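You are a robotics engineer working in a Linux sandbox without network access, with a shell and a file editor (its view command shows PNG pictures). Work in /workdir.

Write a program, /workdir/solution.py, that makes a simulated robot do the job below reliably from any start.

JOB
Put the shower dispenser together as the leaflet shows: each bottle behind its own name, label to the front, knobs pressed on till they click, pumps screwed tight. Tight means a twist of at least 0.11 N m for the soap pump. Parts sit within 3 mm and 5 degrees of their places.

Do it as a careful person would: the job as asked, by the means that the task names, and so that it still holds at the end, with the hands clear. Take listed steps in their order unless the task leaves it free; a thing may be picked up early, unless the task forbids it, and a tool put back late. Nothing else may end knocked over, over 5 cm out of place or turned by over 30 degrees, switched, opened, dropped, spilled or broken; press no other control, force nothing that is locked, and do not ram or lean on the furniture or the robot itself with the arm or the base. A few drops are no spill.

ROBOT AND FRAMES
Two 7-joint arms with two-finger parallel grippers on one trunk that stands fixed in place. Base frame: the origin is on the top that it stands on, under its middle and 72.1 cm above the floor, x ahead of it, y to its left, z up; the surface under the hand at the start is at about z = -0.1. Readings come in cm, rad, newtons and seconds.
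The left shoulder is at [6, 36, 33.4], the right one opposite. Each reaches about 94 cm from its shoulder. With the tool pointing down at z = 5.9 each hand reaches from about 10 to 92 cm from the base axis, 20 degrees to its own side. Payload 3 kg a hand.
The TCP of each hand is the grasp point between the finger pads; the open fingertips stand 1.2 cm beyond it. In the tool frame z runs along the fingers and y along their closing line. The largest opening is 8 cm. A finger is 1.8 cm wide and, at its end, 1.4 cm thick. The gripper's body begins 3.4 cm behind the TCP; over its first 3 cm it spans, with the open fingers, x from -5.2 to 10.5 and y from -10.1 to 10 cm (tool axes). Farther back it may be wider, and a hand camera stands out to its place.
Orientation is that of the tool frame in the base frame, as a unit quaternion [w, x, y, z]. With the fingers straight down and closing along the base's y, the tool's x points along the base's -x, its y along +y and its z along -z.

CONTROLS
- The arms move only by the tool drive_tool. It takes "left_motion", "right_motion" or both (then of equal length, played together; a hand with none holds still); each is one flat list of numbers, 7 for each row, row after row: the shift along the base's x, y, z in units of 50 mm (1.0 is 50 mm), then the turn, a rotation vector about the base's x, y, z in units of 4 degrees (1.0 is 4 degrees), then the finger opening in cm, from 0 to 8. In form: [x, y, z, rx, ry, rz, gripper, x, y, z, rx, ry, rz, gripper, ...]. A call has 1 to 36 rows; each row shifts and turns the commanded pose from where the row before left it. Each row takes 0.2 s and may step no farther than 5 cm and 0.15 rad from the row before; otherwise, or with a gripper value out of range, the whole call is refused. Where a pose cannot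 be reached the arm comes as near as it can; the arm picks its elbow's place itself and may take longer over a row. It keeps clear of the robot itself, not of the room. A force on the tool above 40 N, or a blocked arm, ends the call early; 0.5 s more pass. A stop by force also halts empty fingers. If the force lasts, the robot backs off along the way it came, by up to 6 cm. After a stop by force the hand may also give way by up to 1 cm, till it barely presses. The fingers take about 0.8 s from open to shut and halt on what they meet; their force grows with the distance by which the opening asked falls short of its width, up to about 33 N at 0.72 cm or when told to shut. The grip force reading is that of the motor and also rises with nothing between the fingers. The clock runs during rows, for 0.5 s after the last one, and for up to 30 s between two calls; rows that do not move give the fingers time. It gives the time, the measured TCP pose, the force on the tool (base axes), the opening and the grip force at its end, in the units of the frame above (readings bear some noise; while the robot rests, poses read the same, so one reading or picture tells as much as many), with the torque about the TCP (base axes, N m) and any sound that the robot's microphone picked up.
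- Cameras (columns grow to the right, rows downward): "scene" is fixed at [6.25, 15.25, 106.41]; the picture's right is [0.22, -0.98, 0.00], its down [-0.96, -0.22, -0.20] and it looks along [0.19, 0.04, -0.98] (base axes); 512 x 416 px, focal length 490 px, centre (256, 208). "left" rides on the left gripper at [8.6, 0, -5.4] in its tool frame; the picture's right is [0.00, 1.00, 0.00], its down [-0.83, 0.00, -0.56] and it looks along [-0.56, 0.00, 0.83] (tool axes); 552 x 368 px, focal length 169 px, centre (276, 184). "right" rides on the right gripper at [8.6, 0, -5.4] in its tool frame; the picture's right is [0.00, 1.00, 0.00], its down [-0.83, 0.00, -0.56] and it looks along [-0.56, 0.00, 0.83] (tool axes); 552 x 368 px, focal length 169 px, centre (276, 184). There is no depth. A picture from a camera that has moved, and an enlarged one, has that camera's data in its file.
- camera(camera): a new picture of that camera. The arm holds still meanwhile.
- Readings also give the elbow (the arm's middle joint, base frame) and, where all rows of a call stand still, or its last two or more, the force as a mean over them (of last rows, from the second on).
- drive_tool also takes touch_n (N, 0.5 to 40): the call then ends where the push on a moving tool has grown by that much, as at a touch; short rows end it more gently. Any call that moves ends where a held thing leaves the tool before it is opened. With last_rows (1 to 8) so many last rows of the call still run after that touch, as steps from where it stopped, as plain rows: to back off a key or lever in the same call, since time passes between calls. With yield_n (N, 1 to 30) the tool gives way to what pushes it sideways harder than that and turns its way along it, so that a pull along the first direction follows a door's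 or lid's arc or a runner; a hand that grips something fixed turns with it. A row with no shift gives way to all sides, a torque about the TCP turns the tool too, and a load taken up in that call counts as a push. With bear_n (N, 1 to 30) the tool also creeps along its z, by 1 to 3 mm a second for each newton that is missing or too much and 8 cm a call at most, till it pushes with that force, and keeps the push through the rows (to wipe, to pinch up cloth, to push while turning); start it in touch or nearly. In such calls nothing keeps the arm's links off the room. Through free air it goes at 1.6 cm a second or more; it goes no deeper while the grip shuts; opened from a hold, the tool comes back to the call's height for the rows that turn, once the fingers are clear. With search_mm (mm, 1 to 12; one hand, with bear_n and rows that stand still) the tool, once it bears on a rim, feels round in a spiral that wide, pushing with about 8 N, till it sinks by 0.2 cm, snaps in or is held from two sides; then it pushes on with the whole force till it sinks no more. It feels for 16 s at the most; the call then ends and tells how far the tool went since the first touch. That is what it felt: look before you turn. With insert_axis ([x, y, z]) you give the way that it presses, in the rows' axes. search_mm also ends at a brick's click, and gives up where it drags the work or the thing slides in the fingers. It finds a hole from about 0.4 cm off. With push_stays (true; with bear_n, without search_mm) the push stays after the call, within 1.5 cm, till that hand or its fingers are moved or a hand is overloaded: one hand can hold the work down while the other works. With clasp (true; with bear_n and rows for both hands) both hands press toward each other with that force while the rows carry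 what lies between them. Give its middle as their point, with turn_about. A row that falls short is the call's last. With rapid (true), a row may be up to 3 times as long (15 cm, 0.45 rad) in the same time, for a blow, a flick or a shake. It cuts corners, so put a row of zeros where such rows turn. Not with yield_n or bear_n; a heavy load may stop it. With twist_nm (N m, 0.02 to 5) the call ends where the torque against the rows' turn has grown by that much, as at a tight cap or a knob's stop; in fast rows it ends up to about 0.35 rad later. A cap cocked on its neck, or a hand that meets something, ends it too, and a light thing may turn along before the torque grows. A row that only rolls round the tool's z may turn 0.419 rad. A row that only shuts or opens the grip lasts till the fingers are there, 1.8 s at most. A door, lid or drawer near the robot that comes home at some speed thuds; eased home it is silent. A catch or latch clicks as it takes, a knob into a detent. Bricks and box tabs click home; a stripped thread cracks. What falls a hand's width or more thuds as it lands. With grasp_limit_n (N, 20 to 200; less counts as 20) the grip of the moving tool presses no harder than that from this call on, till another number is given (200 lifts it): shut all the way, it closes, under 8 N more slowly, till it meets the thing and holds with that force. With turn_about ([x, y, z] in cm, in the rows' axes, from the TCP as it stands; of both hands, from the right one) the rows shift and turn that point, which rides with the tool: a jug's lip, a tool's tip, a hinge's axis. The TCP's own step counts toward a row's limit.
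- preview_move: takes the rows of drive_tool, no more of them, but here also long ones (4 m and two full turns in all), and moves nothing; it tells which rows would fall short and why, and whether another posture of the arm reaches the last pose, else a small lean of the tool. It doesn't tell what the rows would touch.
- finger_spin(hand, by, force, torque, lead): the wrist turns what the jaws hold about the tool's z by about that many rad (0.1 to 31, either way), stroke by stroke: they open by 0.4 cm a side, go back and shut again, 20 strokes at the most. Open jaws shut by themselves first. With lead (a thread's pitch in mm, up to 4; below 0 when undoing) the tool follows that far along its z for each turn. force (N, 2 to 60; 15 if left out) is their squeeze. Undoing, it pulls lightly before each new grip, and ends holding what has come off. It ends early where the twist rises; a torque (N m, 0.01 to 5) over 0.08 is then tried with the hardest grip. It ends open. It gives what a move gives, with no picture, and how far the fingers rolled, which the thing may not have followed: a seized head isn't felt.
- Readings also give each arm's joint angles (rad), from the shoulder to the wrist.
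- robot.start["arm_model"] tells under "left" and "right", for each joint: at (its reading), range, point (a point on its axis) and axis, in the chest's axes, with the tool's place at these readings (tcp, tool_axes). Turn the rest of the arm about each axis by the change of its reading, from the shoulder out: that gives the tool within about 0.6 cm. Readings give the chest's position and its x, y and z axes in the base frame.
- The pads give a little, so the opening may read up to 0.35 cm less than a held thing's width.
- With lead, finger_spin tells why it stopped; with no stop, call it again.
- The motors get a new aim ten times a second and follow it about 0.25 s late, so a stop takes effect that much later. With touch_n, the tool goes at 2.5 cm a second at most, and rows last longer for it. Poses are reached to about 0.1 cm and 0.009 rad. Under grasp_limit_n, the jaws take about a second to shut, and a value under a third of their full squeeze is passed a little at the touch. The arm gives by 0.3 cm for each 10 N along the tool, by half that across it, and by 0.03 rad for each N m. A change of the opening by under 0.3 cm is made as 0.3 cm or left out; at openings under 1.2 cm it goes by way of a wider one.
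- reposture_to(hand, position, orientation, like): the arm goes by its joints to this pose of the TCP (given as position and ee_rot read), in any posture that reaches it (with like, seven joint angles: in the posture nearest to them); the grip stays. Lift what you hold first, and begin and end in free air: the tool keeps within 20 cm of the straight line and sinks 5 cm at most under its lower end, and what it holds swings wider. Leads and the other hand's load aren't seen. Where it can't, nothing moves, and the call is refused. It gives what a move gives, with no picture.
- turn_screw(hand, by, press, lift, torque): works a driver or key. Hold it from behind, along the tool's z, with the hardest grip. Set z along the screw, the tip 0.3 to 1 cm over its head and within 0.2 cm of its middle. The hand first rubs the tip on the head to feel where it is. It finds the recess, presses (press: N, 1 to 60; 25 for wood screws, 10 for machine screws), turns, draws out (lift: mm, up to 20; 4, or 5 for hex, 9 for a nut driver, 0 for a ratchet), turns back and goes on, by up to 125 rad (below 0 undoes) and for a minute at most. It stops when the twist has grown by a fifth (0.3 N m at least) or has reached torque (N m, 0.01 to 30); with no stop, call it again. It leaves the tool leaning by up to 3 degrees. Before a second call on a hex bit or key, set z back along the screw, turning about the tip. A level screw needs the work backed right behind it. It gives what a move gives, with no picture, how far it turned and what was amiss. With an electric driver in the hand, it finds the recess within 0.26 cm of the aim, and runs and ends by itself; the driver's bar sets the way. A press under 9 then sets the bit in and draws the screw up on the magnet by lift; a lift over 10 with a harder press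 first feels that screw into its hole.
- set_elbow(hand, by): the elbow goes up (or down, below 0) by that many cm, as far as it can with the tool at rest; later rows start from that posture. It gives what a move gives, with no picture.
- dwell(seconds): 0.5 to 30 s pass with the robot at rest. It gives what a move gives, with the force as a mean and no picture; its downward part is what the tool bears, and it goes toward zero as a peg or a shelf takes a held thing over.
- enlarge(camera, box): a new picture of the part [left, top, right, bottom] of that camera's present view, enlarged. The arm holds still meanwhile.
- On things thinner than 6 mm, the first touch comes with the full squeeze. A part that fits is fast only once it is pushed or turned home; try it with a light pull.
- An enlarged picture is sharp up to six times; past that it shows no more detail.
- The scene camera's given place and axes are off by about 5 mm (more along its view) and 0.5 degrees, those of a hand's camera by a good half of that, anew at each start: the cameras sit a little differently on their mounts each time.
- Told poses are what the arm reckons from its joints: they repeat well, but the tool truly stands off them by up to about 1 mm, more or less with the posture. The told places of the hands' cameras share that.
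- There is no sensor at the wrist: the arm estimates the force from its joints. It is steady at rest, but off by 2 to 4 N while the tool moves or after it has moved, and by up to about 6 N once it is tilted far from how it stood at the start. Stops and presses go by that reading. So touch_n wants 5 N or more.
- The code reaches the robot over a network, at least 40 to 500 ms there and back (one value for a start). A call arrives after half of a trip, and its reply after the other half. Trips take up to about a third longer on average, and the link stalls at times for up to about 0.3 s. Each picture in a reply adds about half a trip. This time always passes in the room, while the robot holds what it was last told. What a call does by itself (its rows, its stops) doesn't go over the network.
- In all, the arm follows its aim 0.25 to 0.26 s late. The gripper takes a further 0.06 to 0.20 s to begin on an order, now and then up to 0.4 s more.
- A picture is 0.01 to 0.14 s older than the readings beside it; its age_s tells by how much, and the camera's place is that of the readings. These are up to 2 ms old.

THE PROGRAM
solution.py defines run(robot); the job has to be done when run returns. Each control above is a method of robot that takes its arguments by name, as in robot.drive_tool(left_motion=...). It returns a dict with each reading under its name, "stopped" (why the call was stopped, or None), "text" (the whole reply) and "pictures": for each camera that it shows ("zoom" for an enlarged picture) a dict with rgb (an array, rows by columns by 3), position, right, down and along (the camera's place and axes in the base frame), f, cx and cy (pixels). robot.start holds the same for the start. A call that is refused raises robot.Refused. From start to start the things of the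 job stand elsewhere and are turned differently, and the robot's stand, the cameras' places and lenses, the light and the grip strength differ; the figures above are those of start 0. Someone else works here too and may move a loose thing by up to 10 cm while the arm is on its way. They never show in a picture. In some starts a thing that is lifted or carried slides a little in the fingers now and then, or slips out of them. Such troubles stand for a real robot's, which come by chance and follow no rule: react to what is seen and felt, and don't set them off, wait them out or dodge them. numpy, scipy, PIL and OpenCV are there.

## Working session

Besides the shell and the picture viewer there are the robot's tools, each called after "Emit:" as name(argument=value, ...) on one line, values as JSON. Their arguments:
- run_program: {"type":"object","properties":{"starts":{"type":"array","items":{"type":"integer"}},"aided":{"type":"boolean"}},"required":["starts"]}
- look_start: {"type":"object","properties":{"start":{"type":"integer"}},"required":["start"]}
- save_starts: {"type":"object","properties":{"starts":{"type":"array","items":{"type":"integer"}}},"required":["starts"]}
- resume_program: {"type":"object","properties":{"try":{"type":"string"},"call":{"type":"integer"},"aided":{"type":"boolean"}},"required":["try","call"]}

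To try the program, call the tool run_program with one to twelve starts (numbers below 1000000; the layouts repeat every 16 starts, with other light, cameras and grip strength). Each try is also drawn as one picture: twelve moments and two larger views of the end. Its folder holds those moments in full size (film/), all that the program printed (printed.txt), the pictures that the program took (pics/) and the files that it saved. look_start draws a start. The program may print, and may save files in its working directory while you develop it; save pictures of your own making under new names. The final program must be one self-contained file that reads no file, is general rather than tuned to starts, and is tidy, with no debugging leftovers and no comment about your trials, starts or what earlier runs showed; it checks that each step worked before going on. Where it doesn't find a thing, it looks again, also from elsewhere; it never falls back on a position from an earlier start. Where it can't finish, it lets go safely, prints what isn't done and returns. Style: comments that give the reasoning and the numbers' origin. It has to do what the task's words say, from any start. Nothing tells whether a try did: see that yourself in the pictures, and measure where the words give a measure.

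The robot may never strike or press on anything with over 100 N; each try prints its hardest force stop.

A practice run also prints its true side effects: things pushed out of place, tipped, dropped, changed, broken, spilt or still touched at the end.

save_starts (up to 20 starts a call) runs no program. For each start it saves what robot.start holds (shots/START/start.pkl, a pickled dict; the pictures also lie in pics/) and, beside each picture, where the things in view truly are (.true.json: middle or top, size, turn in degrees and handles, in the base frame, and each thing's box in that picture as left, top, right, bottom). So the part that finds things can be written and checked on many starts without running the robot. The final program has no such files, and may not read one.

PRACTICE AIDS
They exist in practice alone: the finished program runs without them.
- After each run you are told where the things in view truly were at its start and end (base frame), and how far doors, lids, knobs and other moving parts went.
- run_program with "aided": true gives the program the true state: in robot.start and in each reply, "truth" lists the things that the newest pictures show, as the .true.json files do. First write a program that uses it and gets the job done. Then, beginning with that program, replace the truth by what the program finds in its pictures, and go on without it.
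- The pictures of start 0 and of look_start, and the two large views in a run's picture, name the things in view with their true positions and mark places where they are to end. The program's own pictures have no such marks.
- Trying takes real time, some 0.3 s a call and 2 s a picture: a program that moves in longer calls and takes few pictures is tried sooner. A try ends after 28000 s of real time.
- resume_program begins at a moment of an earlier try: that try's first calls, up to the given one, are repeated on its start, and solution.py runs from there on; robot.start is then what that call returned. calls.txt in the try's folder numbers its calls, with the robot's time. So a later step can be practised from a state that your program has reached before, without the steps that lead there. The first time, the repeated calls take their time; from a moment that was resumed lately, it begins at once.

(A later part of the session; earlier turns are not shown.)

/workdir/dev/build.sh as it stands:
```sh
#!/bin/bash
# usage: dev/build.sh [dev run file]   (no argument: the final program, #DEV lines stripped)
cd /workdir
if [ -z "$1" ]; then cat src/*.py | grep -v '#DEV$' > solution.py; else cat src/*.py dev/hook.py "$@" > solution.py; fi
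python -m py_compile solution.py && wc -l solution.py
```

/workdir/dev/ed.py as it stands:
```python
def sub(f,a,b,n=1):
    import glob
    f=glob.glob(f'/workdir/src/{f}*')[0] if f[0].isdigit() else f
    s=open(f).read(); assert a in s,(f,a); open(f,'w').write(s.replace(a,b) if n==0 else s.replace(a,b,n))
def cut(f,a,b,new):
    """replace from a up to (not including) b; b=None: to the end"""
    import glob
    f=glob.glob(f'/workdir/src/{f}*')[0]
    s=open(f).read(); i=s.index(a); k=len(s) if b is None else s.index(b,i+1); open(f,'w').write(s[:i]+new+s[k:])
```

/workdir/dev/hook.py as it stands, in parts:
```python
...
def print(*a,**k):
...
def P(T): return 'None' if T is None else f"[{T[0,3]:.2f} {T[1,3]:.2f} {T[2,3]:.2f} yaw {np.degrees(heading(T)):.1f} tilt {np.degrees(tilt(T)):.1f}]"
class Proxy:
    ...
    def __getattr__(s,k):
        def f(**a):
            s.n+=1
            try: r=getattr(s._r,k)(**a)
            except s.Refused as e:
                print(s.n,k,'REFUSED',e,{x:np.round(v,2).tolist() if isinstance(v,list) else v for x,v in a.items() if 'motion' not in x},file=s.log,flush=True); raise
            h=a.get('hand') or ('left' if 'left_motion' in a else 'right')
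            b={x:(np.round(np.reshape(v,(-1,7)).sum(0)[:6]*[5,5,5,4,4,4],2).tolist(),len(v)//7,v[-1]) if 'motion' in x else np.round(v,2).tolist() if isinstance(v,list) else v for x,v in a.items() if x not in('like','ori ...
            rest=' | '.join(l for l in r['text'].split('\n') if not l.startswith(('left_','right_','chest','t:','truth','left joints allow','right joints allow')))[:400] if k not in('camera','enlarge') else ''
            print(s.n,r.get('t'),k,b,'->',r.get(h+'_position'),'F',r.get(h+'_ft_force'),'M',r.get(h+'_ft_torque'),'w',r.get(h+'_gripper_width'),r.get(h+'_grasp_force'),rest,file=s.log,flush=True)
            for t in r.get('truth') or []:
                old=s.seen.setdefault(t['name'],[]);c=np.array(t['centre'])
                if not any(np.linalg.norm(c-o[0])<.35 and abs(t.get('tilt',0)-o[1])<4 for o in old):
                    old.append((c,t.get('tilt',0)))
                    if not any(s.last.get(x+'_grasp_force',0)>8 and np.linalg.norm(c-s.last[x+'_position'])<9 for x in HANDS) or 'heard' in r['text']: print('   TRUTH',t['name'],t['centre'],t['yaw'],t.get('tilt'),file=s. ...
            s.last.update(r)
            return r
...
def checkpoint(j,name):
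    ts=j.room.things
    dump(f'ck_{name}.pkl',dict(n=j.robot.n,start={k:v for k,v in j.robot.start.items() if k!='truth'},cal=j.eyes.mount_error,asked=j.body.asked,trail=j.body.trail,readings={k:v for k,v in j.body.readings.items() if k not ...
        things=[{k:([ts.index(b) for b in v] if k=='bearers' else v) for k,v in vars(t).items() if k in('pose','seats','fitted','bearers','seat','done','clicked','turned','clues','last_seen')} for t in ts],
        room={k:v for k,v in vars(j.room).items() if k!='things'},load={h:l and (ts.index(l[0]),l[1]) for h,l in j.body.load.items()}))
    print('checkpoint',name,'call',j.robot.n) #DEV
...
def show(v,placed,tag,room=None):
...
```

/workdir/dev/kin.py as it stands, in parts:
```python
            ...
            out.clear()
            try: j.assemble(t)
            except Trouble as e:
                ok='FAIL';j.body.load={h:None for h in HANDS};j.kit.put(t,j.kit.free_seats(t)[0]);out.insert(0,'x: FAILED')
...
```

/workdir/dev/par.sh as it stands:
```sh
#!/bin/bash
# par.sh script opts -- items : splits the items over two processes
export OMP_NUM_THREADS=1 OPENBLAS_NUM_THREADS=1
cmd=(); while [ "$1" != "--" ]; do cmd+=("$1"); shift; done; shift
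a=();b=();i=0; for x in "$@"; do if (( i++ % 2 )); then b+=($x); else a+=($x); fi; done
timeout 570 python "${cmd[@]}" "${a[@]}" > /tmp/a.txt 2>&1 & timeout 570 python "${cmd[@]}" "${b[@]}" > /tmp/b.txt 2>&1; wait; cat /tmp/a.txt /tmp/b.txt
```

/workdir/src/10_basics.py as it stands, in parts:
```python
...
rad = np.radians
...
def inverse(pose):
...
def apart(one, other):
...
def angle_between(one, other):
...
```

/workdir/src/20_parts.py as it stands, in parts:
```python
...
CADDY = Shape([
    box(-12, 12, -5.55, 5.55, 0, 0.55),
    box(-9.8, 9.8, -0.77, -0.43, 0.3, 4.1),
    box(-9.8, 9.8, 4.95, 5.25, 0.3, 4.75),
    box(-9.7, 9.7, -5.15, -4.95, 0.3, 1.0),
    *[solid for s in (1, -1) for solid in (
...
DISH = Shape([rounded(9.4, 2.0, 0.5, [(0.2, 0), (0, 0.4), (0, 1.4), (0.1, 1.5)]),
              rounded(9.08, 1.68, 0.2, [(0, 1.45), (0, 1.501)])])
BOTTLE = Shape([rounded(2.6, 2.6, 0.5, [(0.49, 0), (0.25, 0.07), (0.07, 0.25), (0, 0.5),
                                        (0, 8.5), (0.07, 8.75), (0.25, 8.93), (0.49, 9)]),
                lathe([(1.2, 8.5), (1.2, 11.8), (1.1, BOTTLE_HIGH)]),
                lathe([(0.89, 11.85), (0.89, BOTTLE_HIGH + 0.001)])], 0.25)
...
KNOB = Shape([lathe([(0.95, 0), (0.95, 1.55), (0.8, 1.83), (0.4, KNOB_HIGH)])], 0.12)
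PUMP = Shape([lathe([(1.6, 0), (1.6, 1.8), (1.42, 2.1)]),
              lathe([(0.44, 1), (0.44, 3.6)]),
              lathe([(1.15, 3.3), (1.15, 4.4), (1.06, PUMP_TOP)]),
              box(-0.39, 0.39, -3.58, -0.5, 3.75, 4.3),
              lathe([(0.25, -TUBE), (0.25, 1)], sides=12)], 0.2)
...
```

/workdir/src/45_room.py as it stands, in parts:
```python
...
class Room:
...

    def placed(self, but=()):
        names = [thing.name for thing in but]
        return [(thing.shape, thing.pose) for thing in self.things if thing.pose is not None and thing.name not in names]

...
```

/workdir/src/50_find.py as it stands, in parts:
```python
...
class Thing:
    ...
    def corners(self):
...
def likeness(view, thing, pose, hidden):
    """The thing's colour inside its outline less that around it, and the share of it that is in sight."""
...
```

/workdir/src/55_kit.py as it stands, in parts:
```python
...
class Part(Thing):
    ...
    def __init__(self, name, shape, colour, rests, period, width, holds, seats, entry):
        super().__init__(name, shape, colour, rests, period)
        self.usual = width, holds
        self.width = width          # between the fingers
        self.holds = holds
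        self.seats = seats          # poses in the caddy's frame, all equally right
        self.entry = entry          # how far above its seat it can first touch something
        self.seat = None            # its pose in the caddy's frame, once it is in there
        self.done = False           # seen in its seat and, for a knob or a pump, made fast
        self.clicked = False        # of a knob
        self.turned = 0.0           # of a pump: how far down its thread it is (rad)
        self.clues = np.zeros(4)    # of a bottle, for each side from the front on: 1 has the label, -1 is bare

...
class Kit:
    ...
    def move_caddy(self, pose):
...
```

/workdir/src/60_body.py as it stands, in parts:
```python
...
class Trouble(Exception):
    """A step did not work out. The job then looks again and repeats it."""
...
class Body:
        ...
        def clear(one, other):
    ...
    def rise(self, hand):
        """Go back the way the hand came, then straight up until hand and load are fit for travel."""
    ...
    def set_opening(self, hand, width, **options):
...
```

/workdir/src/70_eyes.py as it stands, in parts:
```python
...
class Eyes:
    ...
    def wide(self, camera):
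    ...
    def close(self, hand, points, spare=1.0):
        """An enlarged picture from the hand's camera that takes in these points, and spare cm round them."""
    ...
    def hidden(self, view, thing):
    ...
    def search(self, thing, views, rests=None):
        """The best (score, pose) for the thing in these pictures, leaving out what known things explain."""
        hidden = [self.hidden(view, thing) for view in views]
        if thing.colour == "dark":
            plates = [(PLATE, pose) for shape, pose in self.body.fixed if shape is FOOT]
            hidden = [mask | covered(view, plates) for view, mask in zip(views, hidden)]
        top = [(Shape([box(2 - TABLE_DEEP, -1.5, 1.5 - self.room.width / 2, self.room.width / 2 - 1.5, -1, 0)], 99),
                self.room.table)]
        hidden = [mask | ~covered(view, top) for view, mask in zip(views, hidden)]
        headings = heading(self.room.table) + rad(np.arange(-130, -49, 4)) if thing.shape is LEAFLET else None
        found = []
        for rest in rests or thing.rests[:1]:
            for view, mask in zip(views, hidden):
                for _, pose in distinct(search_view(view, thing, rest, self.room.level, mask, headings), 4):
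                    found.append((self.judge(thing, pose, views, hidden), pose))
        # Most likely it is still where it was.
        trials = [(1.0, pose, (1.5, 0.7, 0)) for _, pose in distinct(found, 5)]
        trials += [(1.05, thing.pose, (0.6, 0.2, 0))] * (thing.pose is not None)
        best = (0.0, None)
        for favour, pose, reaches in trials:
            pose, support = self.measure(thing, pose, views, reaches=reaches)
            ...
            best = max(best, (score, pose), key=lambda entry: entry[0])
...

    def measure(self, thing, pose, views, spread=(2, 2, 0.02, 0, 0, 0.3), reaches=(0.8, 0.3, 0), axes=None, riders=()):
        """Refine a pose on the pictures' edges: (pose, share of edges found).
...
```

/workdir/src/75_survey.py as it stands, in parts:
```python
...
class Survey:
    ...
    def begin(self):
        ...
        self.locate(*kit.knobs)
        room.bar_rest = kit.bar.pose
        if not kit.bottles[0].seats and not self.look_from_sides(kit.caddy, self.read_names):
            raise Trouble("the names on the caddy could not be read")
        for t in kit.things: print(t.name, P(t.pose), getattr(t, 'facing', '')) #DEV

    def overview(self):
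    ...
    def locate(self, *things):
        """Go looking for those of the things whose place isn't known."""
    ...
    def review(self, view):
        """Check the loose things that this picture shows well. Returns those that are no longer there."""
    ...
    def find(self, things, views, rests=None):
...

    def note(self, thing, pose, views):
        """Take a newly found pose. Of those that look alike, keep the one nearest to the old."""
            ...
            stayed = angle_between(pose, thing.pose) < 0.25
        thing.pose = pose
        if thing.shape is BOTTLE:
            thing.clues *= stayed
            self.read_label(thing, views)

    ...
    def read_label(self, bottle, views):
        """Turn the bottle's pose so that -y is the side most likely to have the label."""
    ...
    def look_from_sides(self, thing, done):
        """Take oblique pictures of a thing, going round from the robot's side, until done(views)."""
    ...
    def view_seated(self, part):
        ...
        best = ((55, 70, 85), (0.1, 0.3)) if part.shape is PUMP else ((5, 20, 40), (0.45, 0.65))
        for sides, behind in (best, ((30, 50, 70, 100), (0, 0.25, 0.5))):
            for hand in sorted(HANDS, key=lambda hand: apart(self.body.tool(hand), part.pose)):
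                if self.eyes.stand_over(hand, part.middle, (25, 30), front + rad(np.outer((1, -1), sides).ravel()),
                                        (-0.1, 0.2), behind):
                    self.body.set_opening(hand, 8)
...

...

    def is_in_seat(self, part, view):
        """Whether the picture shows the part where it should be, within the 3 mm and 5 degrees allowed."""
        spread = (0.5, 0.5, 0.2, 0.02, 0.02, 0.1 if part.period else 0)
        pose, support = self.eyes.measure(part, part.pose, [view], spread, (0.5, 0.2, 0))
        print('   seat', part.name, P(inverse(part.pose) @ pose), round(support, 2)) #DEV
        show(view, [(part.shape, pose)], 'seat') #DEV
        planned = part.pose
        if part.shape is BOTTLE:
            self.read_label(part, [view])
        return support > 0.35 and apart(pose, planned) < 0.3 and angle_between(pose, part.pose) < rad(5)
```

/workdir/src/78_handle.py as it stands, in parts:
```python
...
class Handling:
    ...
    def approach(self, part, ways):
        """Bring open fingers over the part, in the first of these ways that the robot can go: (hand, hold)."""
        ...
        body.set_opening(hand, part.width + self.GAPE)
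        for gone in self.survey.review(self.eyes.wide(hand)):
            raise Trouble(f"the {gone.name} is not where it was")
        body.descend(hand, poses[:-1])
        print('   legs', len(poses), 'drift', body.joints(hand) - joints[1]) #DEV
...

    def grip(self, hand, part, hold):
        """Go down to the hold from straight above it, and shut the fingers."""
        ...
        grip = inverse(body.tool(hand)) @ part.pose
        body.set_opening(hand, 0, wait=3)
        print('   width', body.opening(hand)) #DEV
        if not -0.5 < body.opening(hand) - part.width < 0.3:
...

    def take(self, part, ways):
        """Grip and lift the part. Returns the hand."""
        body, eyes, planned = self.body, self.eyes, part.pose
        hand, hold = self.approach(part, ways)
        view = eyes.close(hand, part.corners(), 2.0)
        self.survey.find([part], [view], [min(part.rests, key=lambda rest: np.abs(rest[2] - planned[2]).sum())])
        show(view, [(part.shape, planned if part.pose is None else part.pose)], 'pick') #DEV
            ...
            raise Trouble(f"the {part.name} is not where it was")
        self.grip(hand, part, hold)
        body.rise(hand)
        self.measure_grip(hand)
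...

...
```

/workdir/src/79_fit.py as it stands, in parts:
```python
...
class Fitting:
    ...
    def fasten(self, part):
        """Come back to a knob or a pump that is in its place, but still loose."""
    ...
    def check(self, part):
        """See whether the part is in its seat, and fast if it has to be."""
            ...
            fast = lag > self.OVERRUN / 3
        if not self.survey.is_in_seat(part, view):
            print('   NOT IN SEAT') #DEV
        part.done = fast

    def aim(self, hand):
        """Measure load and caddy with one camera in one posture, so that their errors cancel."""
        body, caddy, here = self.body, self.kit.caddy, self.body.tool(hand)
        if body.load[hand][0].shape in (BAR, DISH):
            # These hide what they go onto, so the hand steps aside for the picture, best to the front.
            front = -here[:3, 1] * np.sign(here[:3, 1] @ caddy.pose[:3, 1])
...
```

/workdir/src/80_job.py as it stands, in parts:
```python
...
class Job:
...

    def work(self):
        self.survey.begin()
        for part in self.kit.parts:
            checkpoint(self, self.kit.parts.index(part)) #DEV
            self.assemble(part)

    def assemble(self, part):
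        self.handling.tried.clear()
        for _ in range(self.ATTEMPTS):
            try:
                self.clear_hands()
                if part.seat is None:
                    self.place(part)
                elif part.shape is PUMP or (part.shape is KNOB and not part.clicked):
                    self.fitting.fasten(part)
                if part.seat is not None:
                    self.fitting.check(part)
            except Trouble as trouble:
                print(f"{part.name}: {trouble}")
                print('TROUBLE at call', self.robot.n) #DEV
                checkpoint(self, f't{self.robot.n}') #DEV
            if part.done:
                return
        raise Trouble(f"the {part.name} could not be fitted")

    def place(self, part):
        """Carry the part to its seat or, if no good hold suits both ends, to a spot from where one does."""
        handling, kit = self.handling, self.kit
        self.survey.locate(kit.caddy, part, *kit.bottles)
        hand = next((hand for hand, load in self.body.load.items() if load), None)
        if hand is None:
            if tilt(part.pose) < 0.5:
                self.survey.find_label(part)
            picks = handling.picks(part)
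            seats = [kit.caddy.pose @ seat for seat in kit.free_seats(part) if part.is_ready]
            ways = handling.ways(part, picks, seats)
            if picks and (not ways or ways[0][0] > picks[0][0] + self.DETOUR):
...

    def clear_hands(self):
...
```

```bash
cd /workdir/dev && python - <<'EOF'
from ed import *
sub('hook.py',"'truth','left joints","'truth','stops so far','head pan','left joints")
sub('70',"trials += [(1.05, thing.pose, (0.6, 0.2, 0))]","trials += [(1.12 if thing.shape is DISH else 1.03, thing.pose, (0.6, 0.2, 0))]")
sub('70',"# Most likely it is still where it was.","# Most likely it is still where it was. That counts most for the dish, which looks the same a rib further on.")
sub('78','''        body.set_opening(hand, 0, wait=3)
''','''        # At full speed the jaws would hit the dish's thin rim with a jolt.
        body.set_opening(hand, 0, wait=3, grasp_limit_n=30.0 if part.shape is DISH else 200.0)
''')
sub('78','''        for gone in self.survey.review(self.eyes.wide(hand)):
            raise Trouble(f"the {gone.name} is not where it was")
''','''        view = self.eyes.wide(hand)
        if part.seat is None:
            self.survey.confirm(part, view, roughly=True)
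        for gone in self.survey.review(view):
            raise Trouble(f"the {gone.name} is not where it was")
''')
cut('78','''        body, eyes, planned = ''','''        self.grip(hand, part, hold)''','''        hand, hold = self.approach(part, ways)
        self.survey.confirm(part, self.eyes.close(hand, part.corners(), 2.0))
''')
sub('78','''        self.grip(hand, part, hold)
        body.rise(hand)''','''        self.grip(hand, part, hold)
        self.body.rise(hand)''')
sub('75','''    def note(self''','''    def confirm(self, part, view, roughly=False):
        """Measure the part anew, and raise Trouble unless it is about where it was taken to be."""
        planned = part.pose
        if roughly:
            score, share = likeness(view, part, planned, self.eyes.hidden(view, part))
            if share < 0.6 or score > 0.55:
                return
        self.find([part], [view], [min(part.rests, key=lambda rest: np.abs(rest[2] - planned[2]).sum())])
        show(view, [(part.shape, planned if part.pose is None else part.pose)], 'pick') #DEV
        if part.pose is None or apart(part.pose, planned) > 1.2 or angle_between(part.pose, planned) > 0.25 + 3 * roughly:
            raise Trouble(f"the {part.name} is not where it was")
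        if roughly:
            part.pose = planned

    def note(self''')
cut('75','    def is_in_seat',None,'''    def is_in_seat(self, part, view):
        """Whether the picture shows the part where it should be, within the 3 mm and 5 degrees allowed."""
        spread = (0.5, 0.5, 0.2, 0.02, 0.02, 0.1 if part.period else 0)
        pose, support = self.eyes.measure(part, part.pose, [view], spread, (0.5, 0.2, 0))
        print('   seat', part.name, P(inverse(part.pose) @ pose), round(support, 2)) #DEV
        show(view, [(part.shape, pose)], 'seat') #DEV
        if part.shape is BOTTLE:
            self.read_label(part, [view])
        return support > 0.35 and apart(pose, part.pose) < 0.3 and angle_between(pose, part.pose) < rad(5)


''')
cut('79','''        if not self.survey.is_in_seat''','''    def aim''','''        if not self.survey.is_in_seat(part, view):
            part.doubts += 1
            # A second look may clear the doubt. If not, what isn't fast yet is taken out and put in again.
            if part.doubts % 2 == 0 and not (part.clicked or part.turned):
                part.seat = None
            raise Trouble(f"the {part.name} does not look properly seated")
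        part.done = fast

''')
sub('55','''        self.clicked = False ''','''        self.doubts = 0             # how often it has looked wrong there
        self.clicked = False ''')
sub('75','''front + rad(np.outer((1, -1), sides).ravel()),
                                        (-0.1, 0.2), behind):''','''front + rad(np.outer(signs, sides).ravel()),
                                        (-0.1, 0.2), behind):''')
sub('75','''        for sides, behind in (best,''','''        signs = (-1) ** part.doubts if part.doubts else (1, -1)
        for sides, behind in (best,''')
cut('80','    def work(self','    def place','''    def work(self):
        if not self.insist("looking round", self.survey.begin, lambda: self.room.bar_rest is not None, 4):
            return
        for part in self.kit.parts:
            checkpoint(self, self.kit.parts.index(part)) #DEV
            # Later parts can go on over one that is in its place, even if it couldn't be confirmed.
            if not self.assemble(part) and part.seat is None:
                return

    def insist(self, what, step, is_done, attempts):
        for _ in range(attempts):
            try:
                self.clear_hands()
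                step()
            except Trouble as trouble:
                print(f"{what}: {trouble}")
                print('TROUBLE at call', self.robot.n) #DEV
                checkpoint(self, f't{self.robot.n}') #DEV
            if is_done():
                return True
        return False

    def assemble(self, part):
        def step():
            self.survey.locate(self.kit.caddy, part, *self.kit.bottles, *self.kit.pumps)
            if part.seat is None:
                self.place(part)
            elif not part.doubts % 2 and part.shape in (KNOB, PUMP) and not part.clicked:
                self.fitting.fasten(part)
            if part.seat is not None:
                self.fitting.check(part)

        self.handling.tried.clear()
        return self.insist(part.name, step, lambda: part.done, self.ATTEMPTS)

''')
sub('80','''        self.survey.locate(kit.caddy, part, *kit.bottles)
''','')
sub('75','''        room.bar_rest = kit.bar.pose
        if not kit.bottles[0].seats and not self.look_from_sides(kit.caddy, self.read_names):
            raise Trouble("the names on the caddy could not be read")
''','''        if not kit.bottles[0].seats and not self.look_from_sides(kit.caddy, self.read_names):
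            raise Trouble("the names on the caddy could not be read")
        room.bar_rest = kit.bar.pose
''')
sub('75','''        thing.pose = pose
        if thing.shape is BOTTLE:''','''        thing.pose = pose
        if thing.shape is CADDY:
            self.kit.move_caddy(pose)
        if thing.shape is BOTTLE:''')
sub('kin.py','''            try: j.assemble(t)
            except Trouble as e:''','''            if not j.assemble(t):''')
sub('kin.py','S.find=','S.find=S.confirm=')
sub('hook.py',"'clicked',","'clicked','doubts','width',")
EOF
./par.sh kin.py -m 1 -- 5 7 9 11; cd ..; dev/build.sh dev/r0.py
```

```text
5 OK di r6.5 r6.7 l0.9 | bo l0.6 | bo r2.4 | bo l0.4 | ba l3.0 | kn l3.7 | kn r3.3 | pu r2.1 | pu r2.5 | pu r2.5 !has no room to turn the pump l0.0 [325 calls 64 swings 60s]
9 OK di l4.0 | bo r2.6 | bo r4.4 | bo l1.1 | ba l3.0 | kn r3.9 | kn r1.2 | pu l0.2 | pu l0.5 | pu r2.2 [328 calls 67 swings 48s]
7 OK di r6.7 | bo l1.1 | bo r0.6 l0.3 | bo l0.1 | ba l0.2 | kn r4.4 | kn r1.8 l0.3 | pu r1.9 | pu r2.5 !has no room to turn the pump l0.0 | pu r3.1 ! hand fell short of its goal l0.6 !has no room to turn the pump l0.6 !has no room to turn the pump l0.5 !has no room to turn the pump l1.1 !has no room to turn the pump l1.0 !has no room to turn the pump l1.7 !has no room to [454 calls 77 swings 71s]
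11 OK di r7.4 l0.7 | bo l0.4 | bo l1.2 | bo l0.2 | ba l0.2 | kn r2.7 | kn r3.3 | pu r1.0 | pu r1.6 | pu r2.1 !has no room to turn the pump l0.0 [335 calls 53 swings 30s]
2374 solution.py
```

```bash
cd /workdir && wc -l src/*.py solution.py && ls dev runs | head -100
```

```text
   153 src/10_basics.py
    69 src/20_parts.py
   160 src/30_edges.py
    95 src/40_arm.py
   107 src/45_room.py
   207 src/50_find.py
   125 src/55_kit.py
   433 src/60_body.py
   159 src/70_eyes.py
   288 src/75_survey.py
   223 src/78_handle.py
   196 src/79_fit.py
   101 src/80_job.py
  2374 solution.py
  4690 total
dev:
ba.py
base.py
build.sh
col.py
dims.py
ed.py
fake.py
hook.py
kin.py
lib.py
maps.py
meas.py
mont.py
par.sh
plan.py
r0.py
r1.py
r2.py
room.py
t1.py
t2.py
t3.py
t4.py
t5.py
t6.py
t8.py
t9.py
tab.py

runs:
002_start0
004_start7
005_start2
006_start2
007_start7
009_start2
010_start2
011_start2
012_start2
013_start2
014_start2
015_start2
016_start2
017_start2
018_start2
019_start2
020_start2
021_start2
022_start2
023_start2
024_start2
024_start3
024_start8
025_start2
025_start3
025_start8
026_start8
027_start0
027_start1
027_start10
027_start11
027_start12
027_start13
027_start14
027_start4
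027_start5
027_start6
027_start7
027_start9
```

```bash
cd /workdir && cat src/80_job.py src/79_fit.py
```

```text
# ---------------------------------------------------------------------------
# The job
# ---------------------------------------------------------------------------

class Job:
    ATTEMPTS = 12       # for each part
    DETOUR = 2.0        # the cost of setting a part down on the way, against that of awkward postures

    def __init__(self, robot):
        self.kit = Kit()
        self.room = Room(self.kit.things)
        self.body = Body(robot, self.room)
        self.eyes = Eyes(self.body)
        self.survey = Survey(self.kit, self.eyes)
        self.handling = Handling(self.survey)
        self.fitting = Fitting(self.handling)
        self.robot = robot #DEV

    def work(self):
        if not self.insist("looking round", self.survey.begin, lambda: self.room.bar_rest is not None, 4):
            return
        for part in self.kit.parts:
            checkpoint(self, self.kit.parts.index(part)) #DEV
            # Later parts can go on over one that is in its place, even if it couldn't be confirmed.
            if not self.assemble(part) and part.seat is None:
                return

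    def insist(self, what, step, is_done, attempts):
        for _ in range(attempts):
            try:
                self.clear_hands()
                step()
            except Trouble as trouble:
                print(f"{what}: {trouble}")
                print('TROUBLE at call', self.robot.n) #DEV
                checkpoint(self, f't{self.robot.n}') #DEV
            if is_done():
                return True
        return False

    def assemble(self, part):
        def step():
            self.survey.locate(self.kit.caddy, part, *self.kit.bottles, *self.kit.pumps)
            if part.seat is None:
                self.place(part)
            elif not part.doubts % 2 and part.shape in (KNOB, PUMP) and not part.clicked:
                self.fitting.fasten(part)
            if part.seat is not None:
                self.fitting.check(part)

        self.handling.tried.clear()
        return self.insist(part.name, step, lambda: part.done, self.ATTEMPTS)

    def place(self, part):
        """Carry the part to its seat or, if no good hold suits both ends, to a spot from where one does."""
        handling, kit = self.handling, self.kit
        hand = next((hand for hand, load in self.body.load.items() if load), None)
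        if hand is None:
            if tilt(part.pose) < 0.5:
                self.survey.find_label(part)
            picks = handling.picks(part)
            seats = [kit.caddy.pose @ seat for seat in kit.free_seats(part) if part.is_ready]
            ways = handling.ways(part, picks, seats)
            if picks and (not ways or ways[0][0] > picks[0][0] + self.DETOUR):
                relays = handling.ways(part, picks[:20], *handling.stations(part, picks[0][1]))
                if not ways or (relays and relays[0][0] + self.DETOUR < ways[0][0]):
                    print('RELAY') #DEV
                    return handling.set_down(handling.take(part, relays))
            hand = handling.take(part, ways)
        if not (part.is_ready and self.fitting.fit(hand)):
            handling.set_down(hand)

    def clear_hands(self):
        body = self.body
        for hand in HANDS:
            # What is in its seat may be fast there, and must not be pulled on.
            if body.load[hand] and body.load[hand][0].seat is not None:
                body.release(hand)
            if not body.load[hand] and body.asked[hand] == 0:
                body.set_opening(hand, body.opening(hand) + 1.0, wait=3)
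            body.rise(hand)

    def leave(self):
        self.clear_hands()
        for hand in HANDS:
            if self.body.load[hand]:
                self.handling.set_down(hand)
        self.clear_hands()


def run(robot):
    robot = Proxy(robot) #DEV
    job = Job(robot)
    for stage in (job.work, job.leave):
        try:
            stage()
        except Trouble as trouble:
            print(f"Stopped: {trouble}.")
    missing = [part.name for part in job.kit.parts if not part.done]
    print("Not done: " + ", ".join(missing) if missing else "The dispenser is put together.")
    print('cpu', time.process_time()) #DEV
# ---------------------------------------------------------------------------
# Fitting parts to the caddy
# ---------------------------------------------------------------------------

class Fitting:
    HOME = 0.25         # a part that stops higher than this above its seat isn't in (3 mm are allowed)
    GIVE = np.array([0.015, 0.015, 0.03])       # cm by which the arm yields to a newton
    OVERRUN = 0.5       # rad past the thread's end: plain to see, yet the nozzle stays clear of the fingers

    def __init__(self, handling):
        self.handling, self.survey = handling, handling.survey
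        self.kit, self.eyes, self.body = handling.kit, handling.eyes, handling.body

    def fit(self, hand):
        """Put the load in its place, make it fast if it is a knob or a pump, and let go. False if it can't get there."""
        part = self.body.load[hand][0]
        seats = self.kit.free_seats(part)
        try:
            seat = seats[self.handling.bring(hand, [self.kit.caddy.pose @ seat for seat in seats])]
        except NoWay:
            return False
        self.aim(hand)
        work = {DISH: self.lay_in, KNOB: self.press_on, PUMP: self.set_on}.get(part.shape, self.slide_in)
        work(hand, part, seat)
        self.body.release(hand, self.handling.LOOSE)
        return True

    def fasten(self, part):
        """Come back to a knob or a pump that is in its place, but still loose."""
        handling = self.handling
        hand, hold = handling.approach(part, handling.picks(part))
        self.survey.measure_caddy(hand)
        if part.shape is PUMP:
            handling.grip(hand, part, hold)
            self.screw(hand, part)
            self.body.release(hand, handling.LOOSE)
        else:
            # Shut fingertips on its top cannot slide along it, as a grip can.
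            self.body.set_opening(hand, 0, wait=3)
            tips = frame(apply(part.pose, (0, 0, KNOB_HIGH + 0.5)), self.body.tool(hand)[:3, :3])
            self.body.glide_exactly(hand, tips @ shift(z=-FINGERTIP))
            self.press(hand, part, self.body.force(hand))

    def check(self, part):
        """See whether the part is in its seat, and fast if it has to be."""
        view, fast = self.survey.view_seated(part), part.clicked or part.shape is not KNOB
        if part.shape is PUMP:
            lag = self.survey.nozzle_lag(part, view)
            self.turn(part, -lag)
            print('   lag', round(lag, 2), 'turned', round(part.turned, 2)) #DEV
            fast = lag > self.OVERRUN / 3
        if not self.survey.is_in_seat(part, view):
            part.doubts += 1
            # A second look may clear the doubt. If not, what isn't fast yet is taken out and put in again.
            if part.doubts % 2 == 0 and not (part.clicked or part.turned):
                part.seat = None
            raise Trouble(f"the {part.name} does not look properly seated")
        part.done = fast

    def aim(self, hand):
        """Measure load and caddy with one camera in one posture, so that their errors cancel."""
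        body, caddy, here = self.body, self.kit.caddy, self.body.tool(hand)
        if body.load[hand][0].shape in (BAR, DISH):
            # These hide what they go onto, so the hand steps aside for the picture, best to the front.
            front = -here[:3, 1] * np.sign(here[:3, 1] @ caddy.pose[:3, 1])
            asides = [frame(side * front + back * here[:3, 0] * (1, 1, 0) + up * UP) @ here
                      for side in (5, -5, 3) for up in (1.5, 6, 12) for back in (3, 0)]
            body.glide(hand, next((aside for aside in asides if body.is_free(hand, aside)), here), speed=4.0)
        self.survey.measure_caddy(hand)
        if apart(body.tool(hand), here) > 1:
            body.glide(hand, here, speed=4.0)
        self.handling.measure_grip(hand)

    def feel_in(self, hand, part, seat):
        """The part bears on a rim: feel round for the opening. Returns its height above the seat."""
        self.body.step(hand, wait=3, bear_n=10.0, search_mm=4.0, insert_axis=[0.0, 0.0, -1.0])
        print('   FELT', P(inverse(self.kit.caddy.pose @ seat) @ part.pose)) #DEV
        return (inverse(self.kit.caddy.pose @ seat) @ part.pose)[2, 3]

    def slide_in(self, hand, part, seat, height=None):
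        goal = self.kit.caddy.pose @ seat
        self.handling.hold_at(hand, shift(z=height or part.entry + 0.4) @ goal)
        if self.handling.lower(hand, goal) > self.HOME:
            self.feel_in(hand, part, seat)
            if self.handling.lower(hand, goal) > self.HOME:
                raise Trouble(f"the {part.name} did not go down into its place")
        self.kit.put(part, seat)

    def lay_in(self, hand, dish, seat):
        """The dish has 1 mm of play to the wall behind it, so it comes down farther out, to just over the lip."""
        out = self.kit.caddy.pose @ shift(y=-0.5) @ seat
        self.handling.hold_at(hand, shift(z=dish.entry + 0.4) @ out)
        if self.handling.lower(hand, shift(z=0.65) @ out, beyond=0) > 0.4:
            raise Trouble("the dish met something on its way down")
        self.slide_in(hand, dish, seat, 0.65)

    # -- knobs ------------------------------------------------------------------

    def press(self, hand, knob, unloaded):
        """Push down step by step until it clicks, up to a third over the 25 N that such a fit may take."""
        body = self.body
        for _ in range(18):
            push = body.force(hand) - unloaded
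            print('   press', body.tool(hand)[:3, 3], push, body.heard) #DEV
            if "snap" in body.heard or push[2] > 31:
                break
            # It needs a straight push, and a stretched arm strays sideways as it presses.
            body.step(hand, (*(self.GIVE * push)[:2], -0.13), speed=0.7)
        knob.clicked = "snap" in body.heard
        body.step(hand, self.GIVE * (body.force(hand) - unloaded), speed=2.5)
        print('   eased', body.tool(hand)[:3, 3], body.force(hand) - unloaded, body.heard) #DEV

    def press_on(self, hand, knob, seat):
        goal = self.kit.caddy.pose @ seat
        self.handling.hold_at(hand, shift(z=knob.entry + 0.3) @ goal)
        unloaded, self.body.heard = self.body.force(hand), ""
        # Its bore is a sliding fit that takes about 10 N.
        if self.handling.lower(hand, goal, force=12.0, speed=0.6) > 1.0 and self.feel_in(hand, knob, seat) > 1.0:
            raise Trouble("the knob did not find its pin")
        self.kit.put(knob, seat)
        self.press(hand, knob, unloaded)

    # -- pumps --------------------------------------------------------------------

    def set_on(self, hand, pump, seat):
        handling = self.handling
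        handling.hold_at(hand, shift(z=pump.entry + 0.4) @ self.kit.caddy.pose @ seat)
        if handling.lower(hand, shift(z=2.0) @ self.kit.caddy.pose @ seat, beyond=0, speed=2.5) > 0.5:
            raise Trouble("the pump's tube did not go into the bottle")
        self.aim(hand)
        goal = self.kit.caddy.pose @ seat
        handling.hold_at(hand, shift(z=1.5) @ goal)
        if handling.lower(hand, goal, speed=1.0) > 0.4 and self.feel_in(hand, pump, seat) > 0.4:
            raise Trouble("the pump's collar did not go over the neck")
        self.kit.put(pump, seat)
        pump.turned = 0.0
        self.screw(hand, pump)

    def turn(self, pump, angle):
        """Note that the pump has gone on down its thread."""
        pump.turned += angle
        self.kit.put(pump, pump.seat @ shift(z=-LEAD * angle / (2 * np.pi)) @ spin(z=-angle))

    def room_to_turn(self, hand, pump, way):
        """How far the hand can go round the pump: clockwise (way 1), which tightens, or back (-1)."""
        body, arm, axis = self.body, self.body.arms[hand], frame(pump.pose[:3, 3])
        here = body.tool(hand)
        most = abs((arm.high if way * arm.roll_sign > 0 else arm.low)[6] - body.joints(hand)[6]) - 0.2
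        if tilt(here) < np.pi - 0.1:
            most = min(most, 0.65)      # a leaning hand would swing the whole arm round
        poses = [axis @ spin(z=-way * angle) @ inverse(axis) @ here for angle in np.arange(0.1, most, 0.1)]
        return 0.1 * body.free_steps(hand, poses, body.surroundings(pump), HAND_BALLS)

    def shift_grip(self, hand, pump):
        """Let go, pass over the nozzle, and take the head again with the wrist wound back."""
        body = self.body
        body.release(hand, self.handling.GAPE)
        body.step(hand, 2.4 * UP, speed=5.0)
        above = shift(z=2.4) @ pump.pose @ pump.holds[0][1]
        skew = heading(body.tool(hand)) - heading(above)
        if tilt(body.tool(hand)) < np.pi - 0.05:
            body.glide(hand, above @ spin(z=-skew), speed=4.0)
        # The nozzle may point to either side of the hand, so the holds are half a turn apart.
        back = self.room_to_turn(hand, pump, -1)
        back -= (skew + back) % np.pi
        if back < 0.3:
            raise Trouble("the hand has no room to turn the pump")
        body.step(hand, twist=back * UP, rate=1.5)
        self.handling.grip(hand, pump, pump.holds[0][1] @ spin(z=-skew - back))

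    def screw(self, hand, pump):
        """Turn the pump to its thread's end and on, so that the fingers, at their full grip, slip round its head.

        That takes about 0.4 N m, and it shows afterwards as a lag of the nozzle. The torque estimate is off by
        0.2 N m, too much to tell 0.11 by, so it only guards against a much harder stop."""
        body = self.body
        end = THREAD if pump.turned < THREAD else pump.turned + np.pi
        while pump.turned < end + self.OVERRUN - 0.05:
            # The overrun is made slowly and in one grip.
            last = pump.turned > end - 0.25
            wanted = end + (self.OVERRUN if last else -0.15) - pump.turned
            leaning = pump.turned > 0 and tilt(body.tool(hand)) < np.pi - 0.1
            if leaning or self.room_to_turn(hand, pump, 1) < (wanted if last else 0.3):
                self.shift_grip(hand, pump)
            angle, before = min(self.room_to_turn(hand, pump, 1), wanted), body.tool(hand)
            # The thread takes the collar under a light push.
            push = {"bear_n": 5.0} if pump.turned == 0 or end > THREAD else {}
            stopped = body.step(hand, -UP * LEAD * angle / (2 * np.pi), -angle * UP, rate=0.3 if last or end > THREAD else 0.74,
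                                twist_nm=0.8 if last else 0.5, turn_about=(pump.pose - before)[:3, 3].tolist(), **push)["stopped"]
            angle = (heading(before) - heading(body.tool(hand)) + 0.3) % (2 * np.pi) - 0.3
            print('   turned', round(pump.turned + angle, 2), stopped, P(inverse(self.kit.caddy.pose) @ pump.pose), body.force(hand), body.readings[f'{hand}_ft_torque']) #DEV
            self.turn(pump, angle)
            if stopped or angle < 0.05:
                break
```

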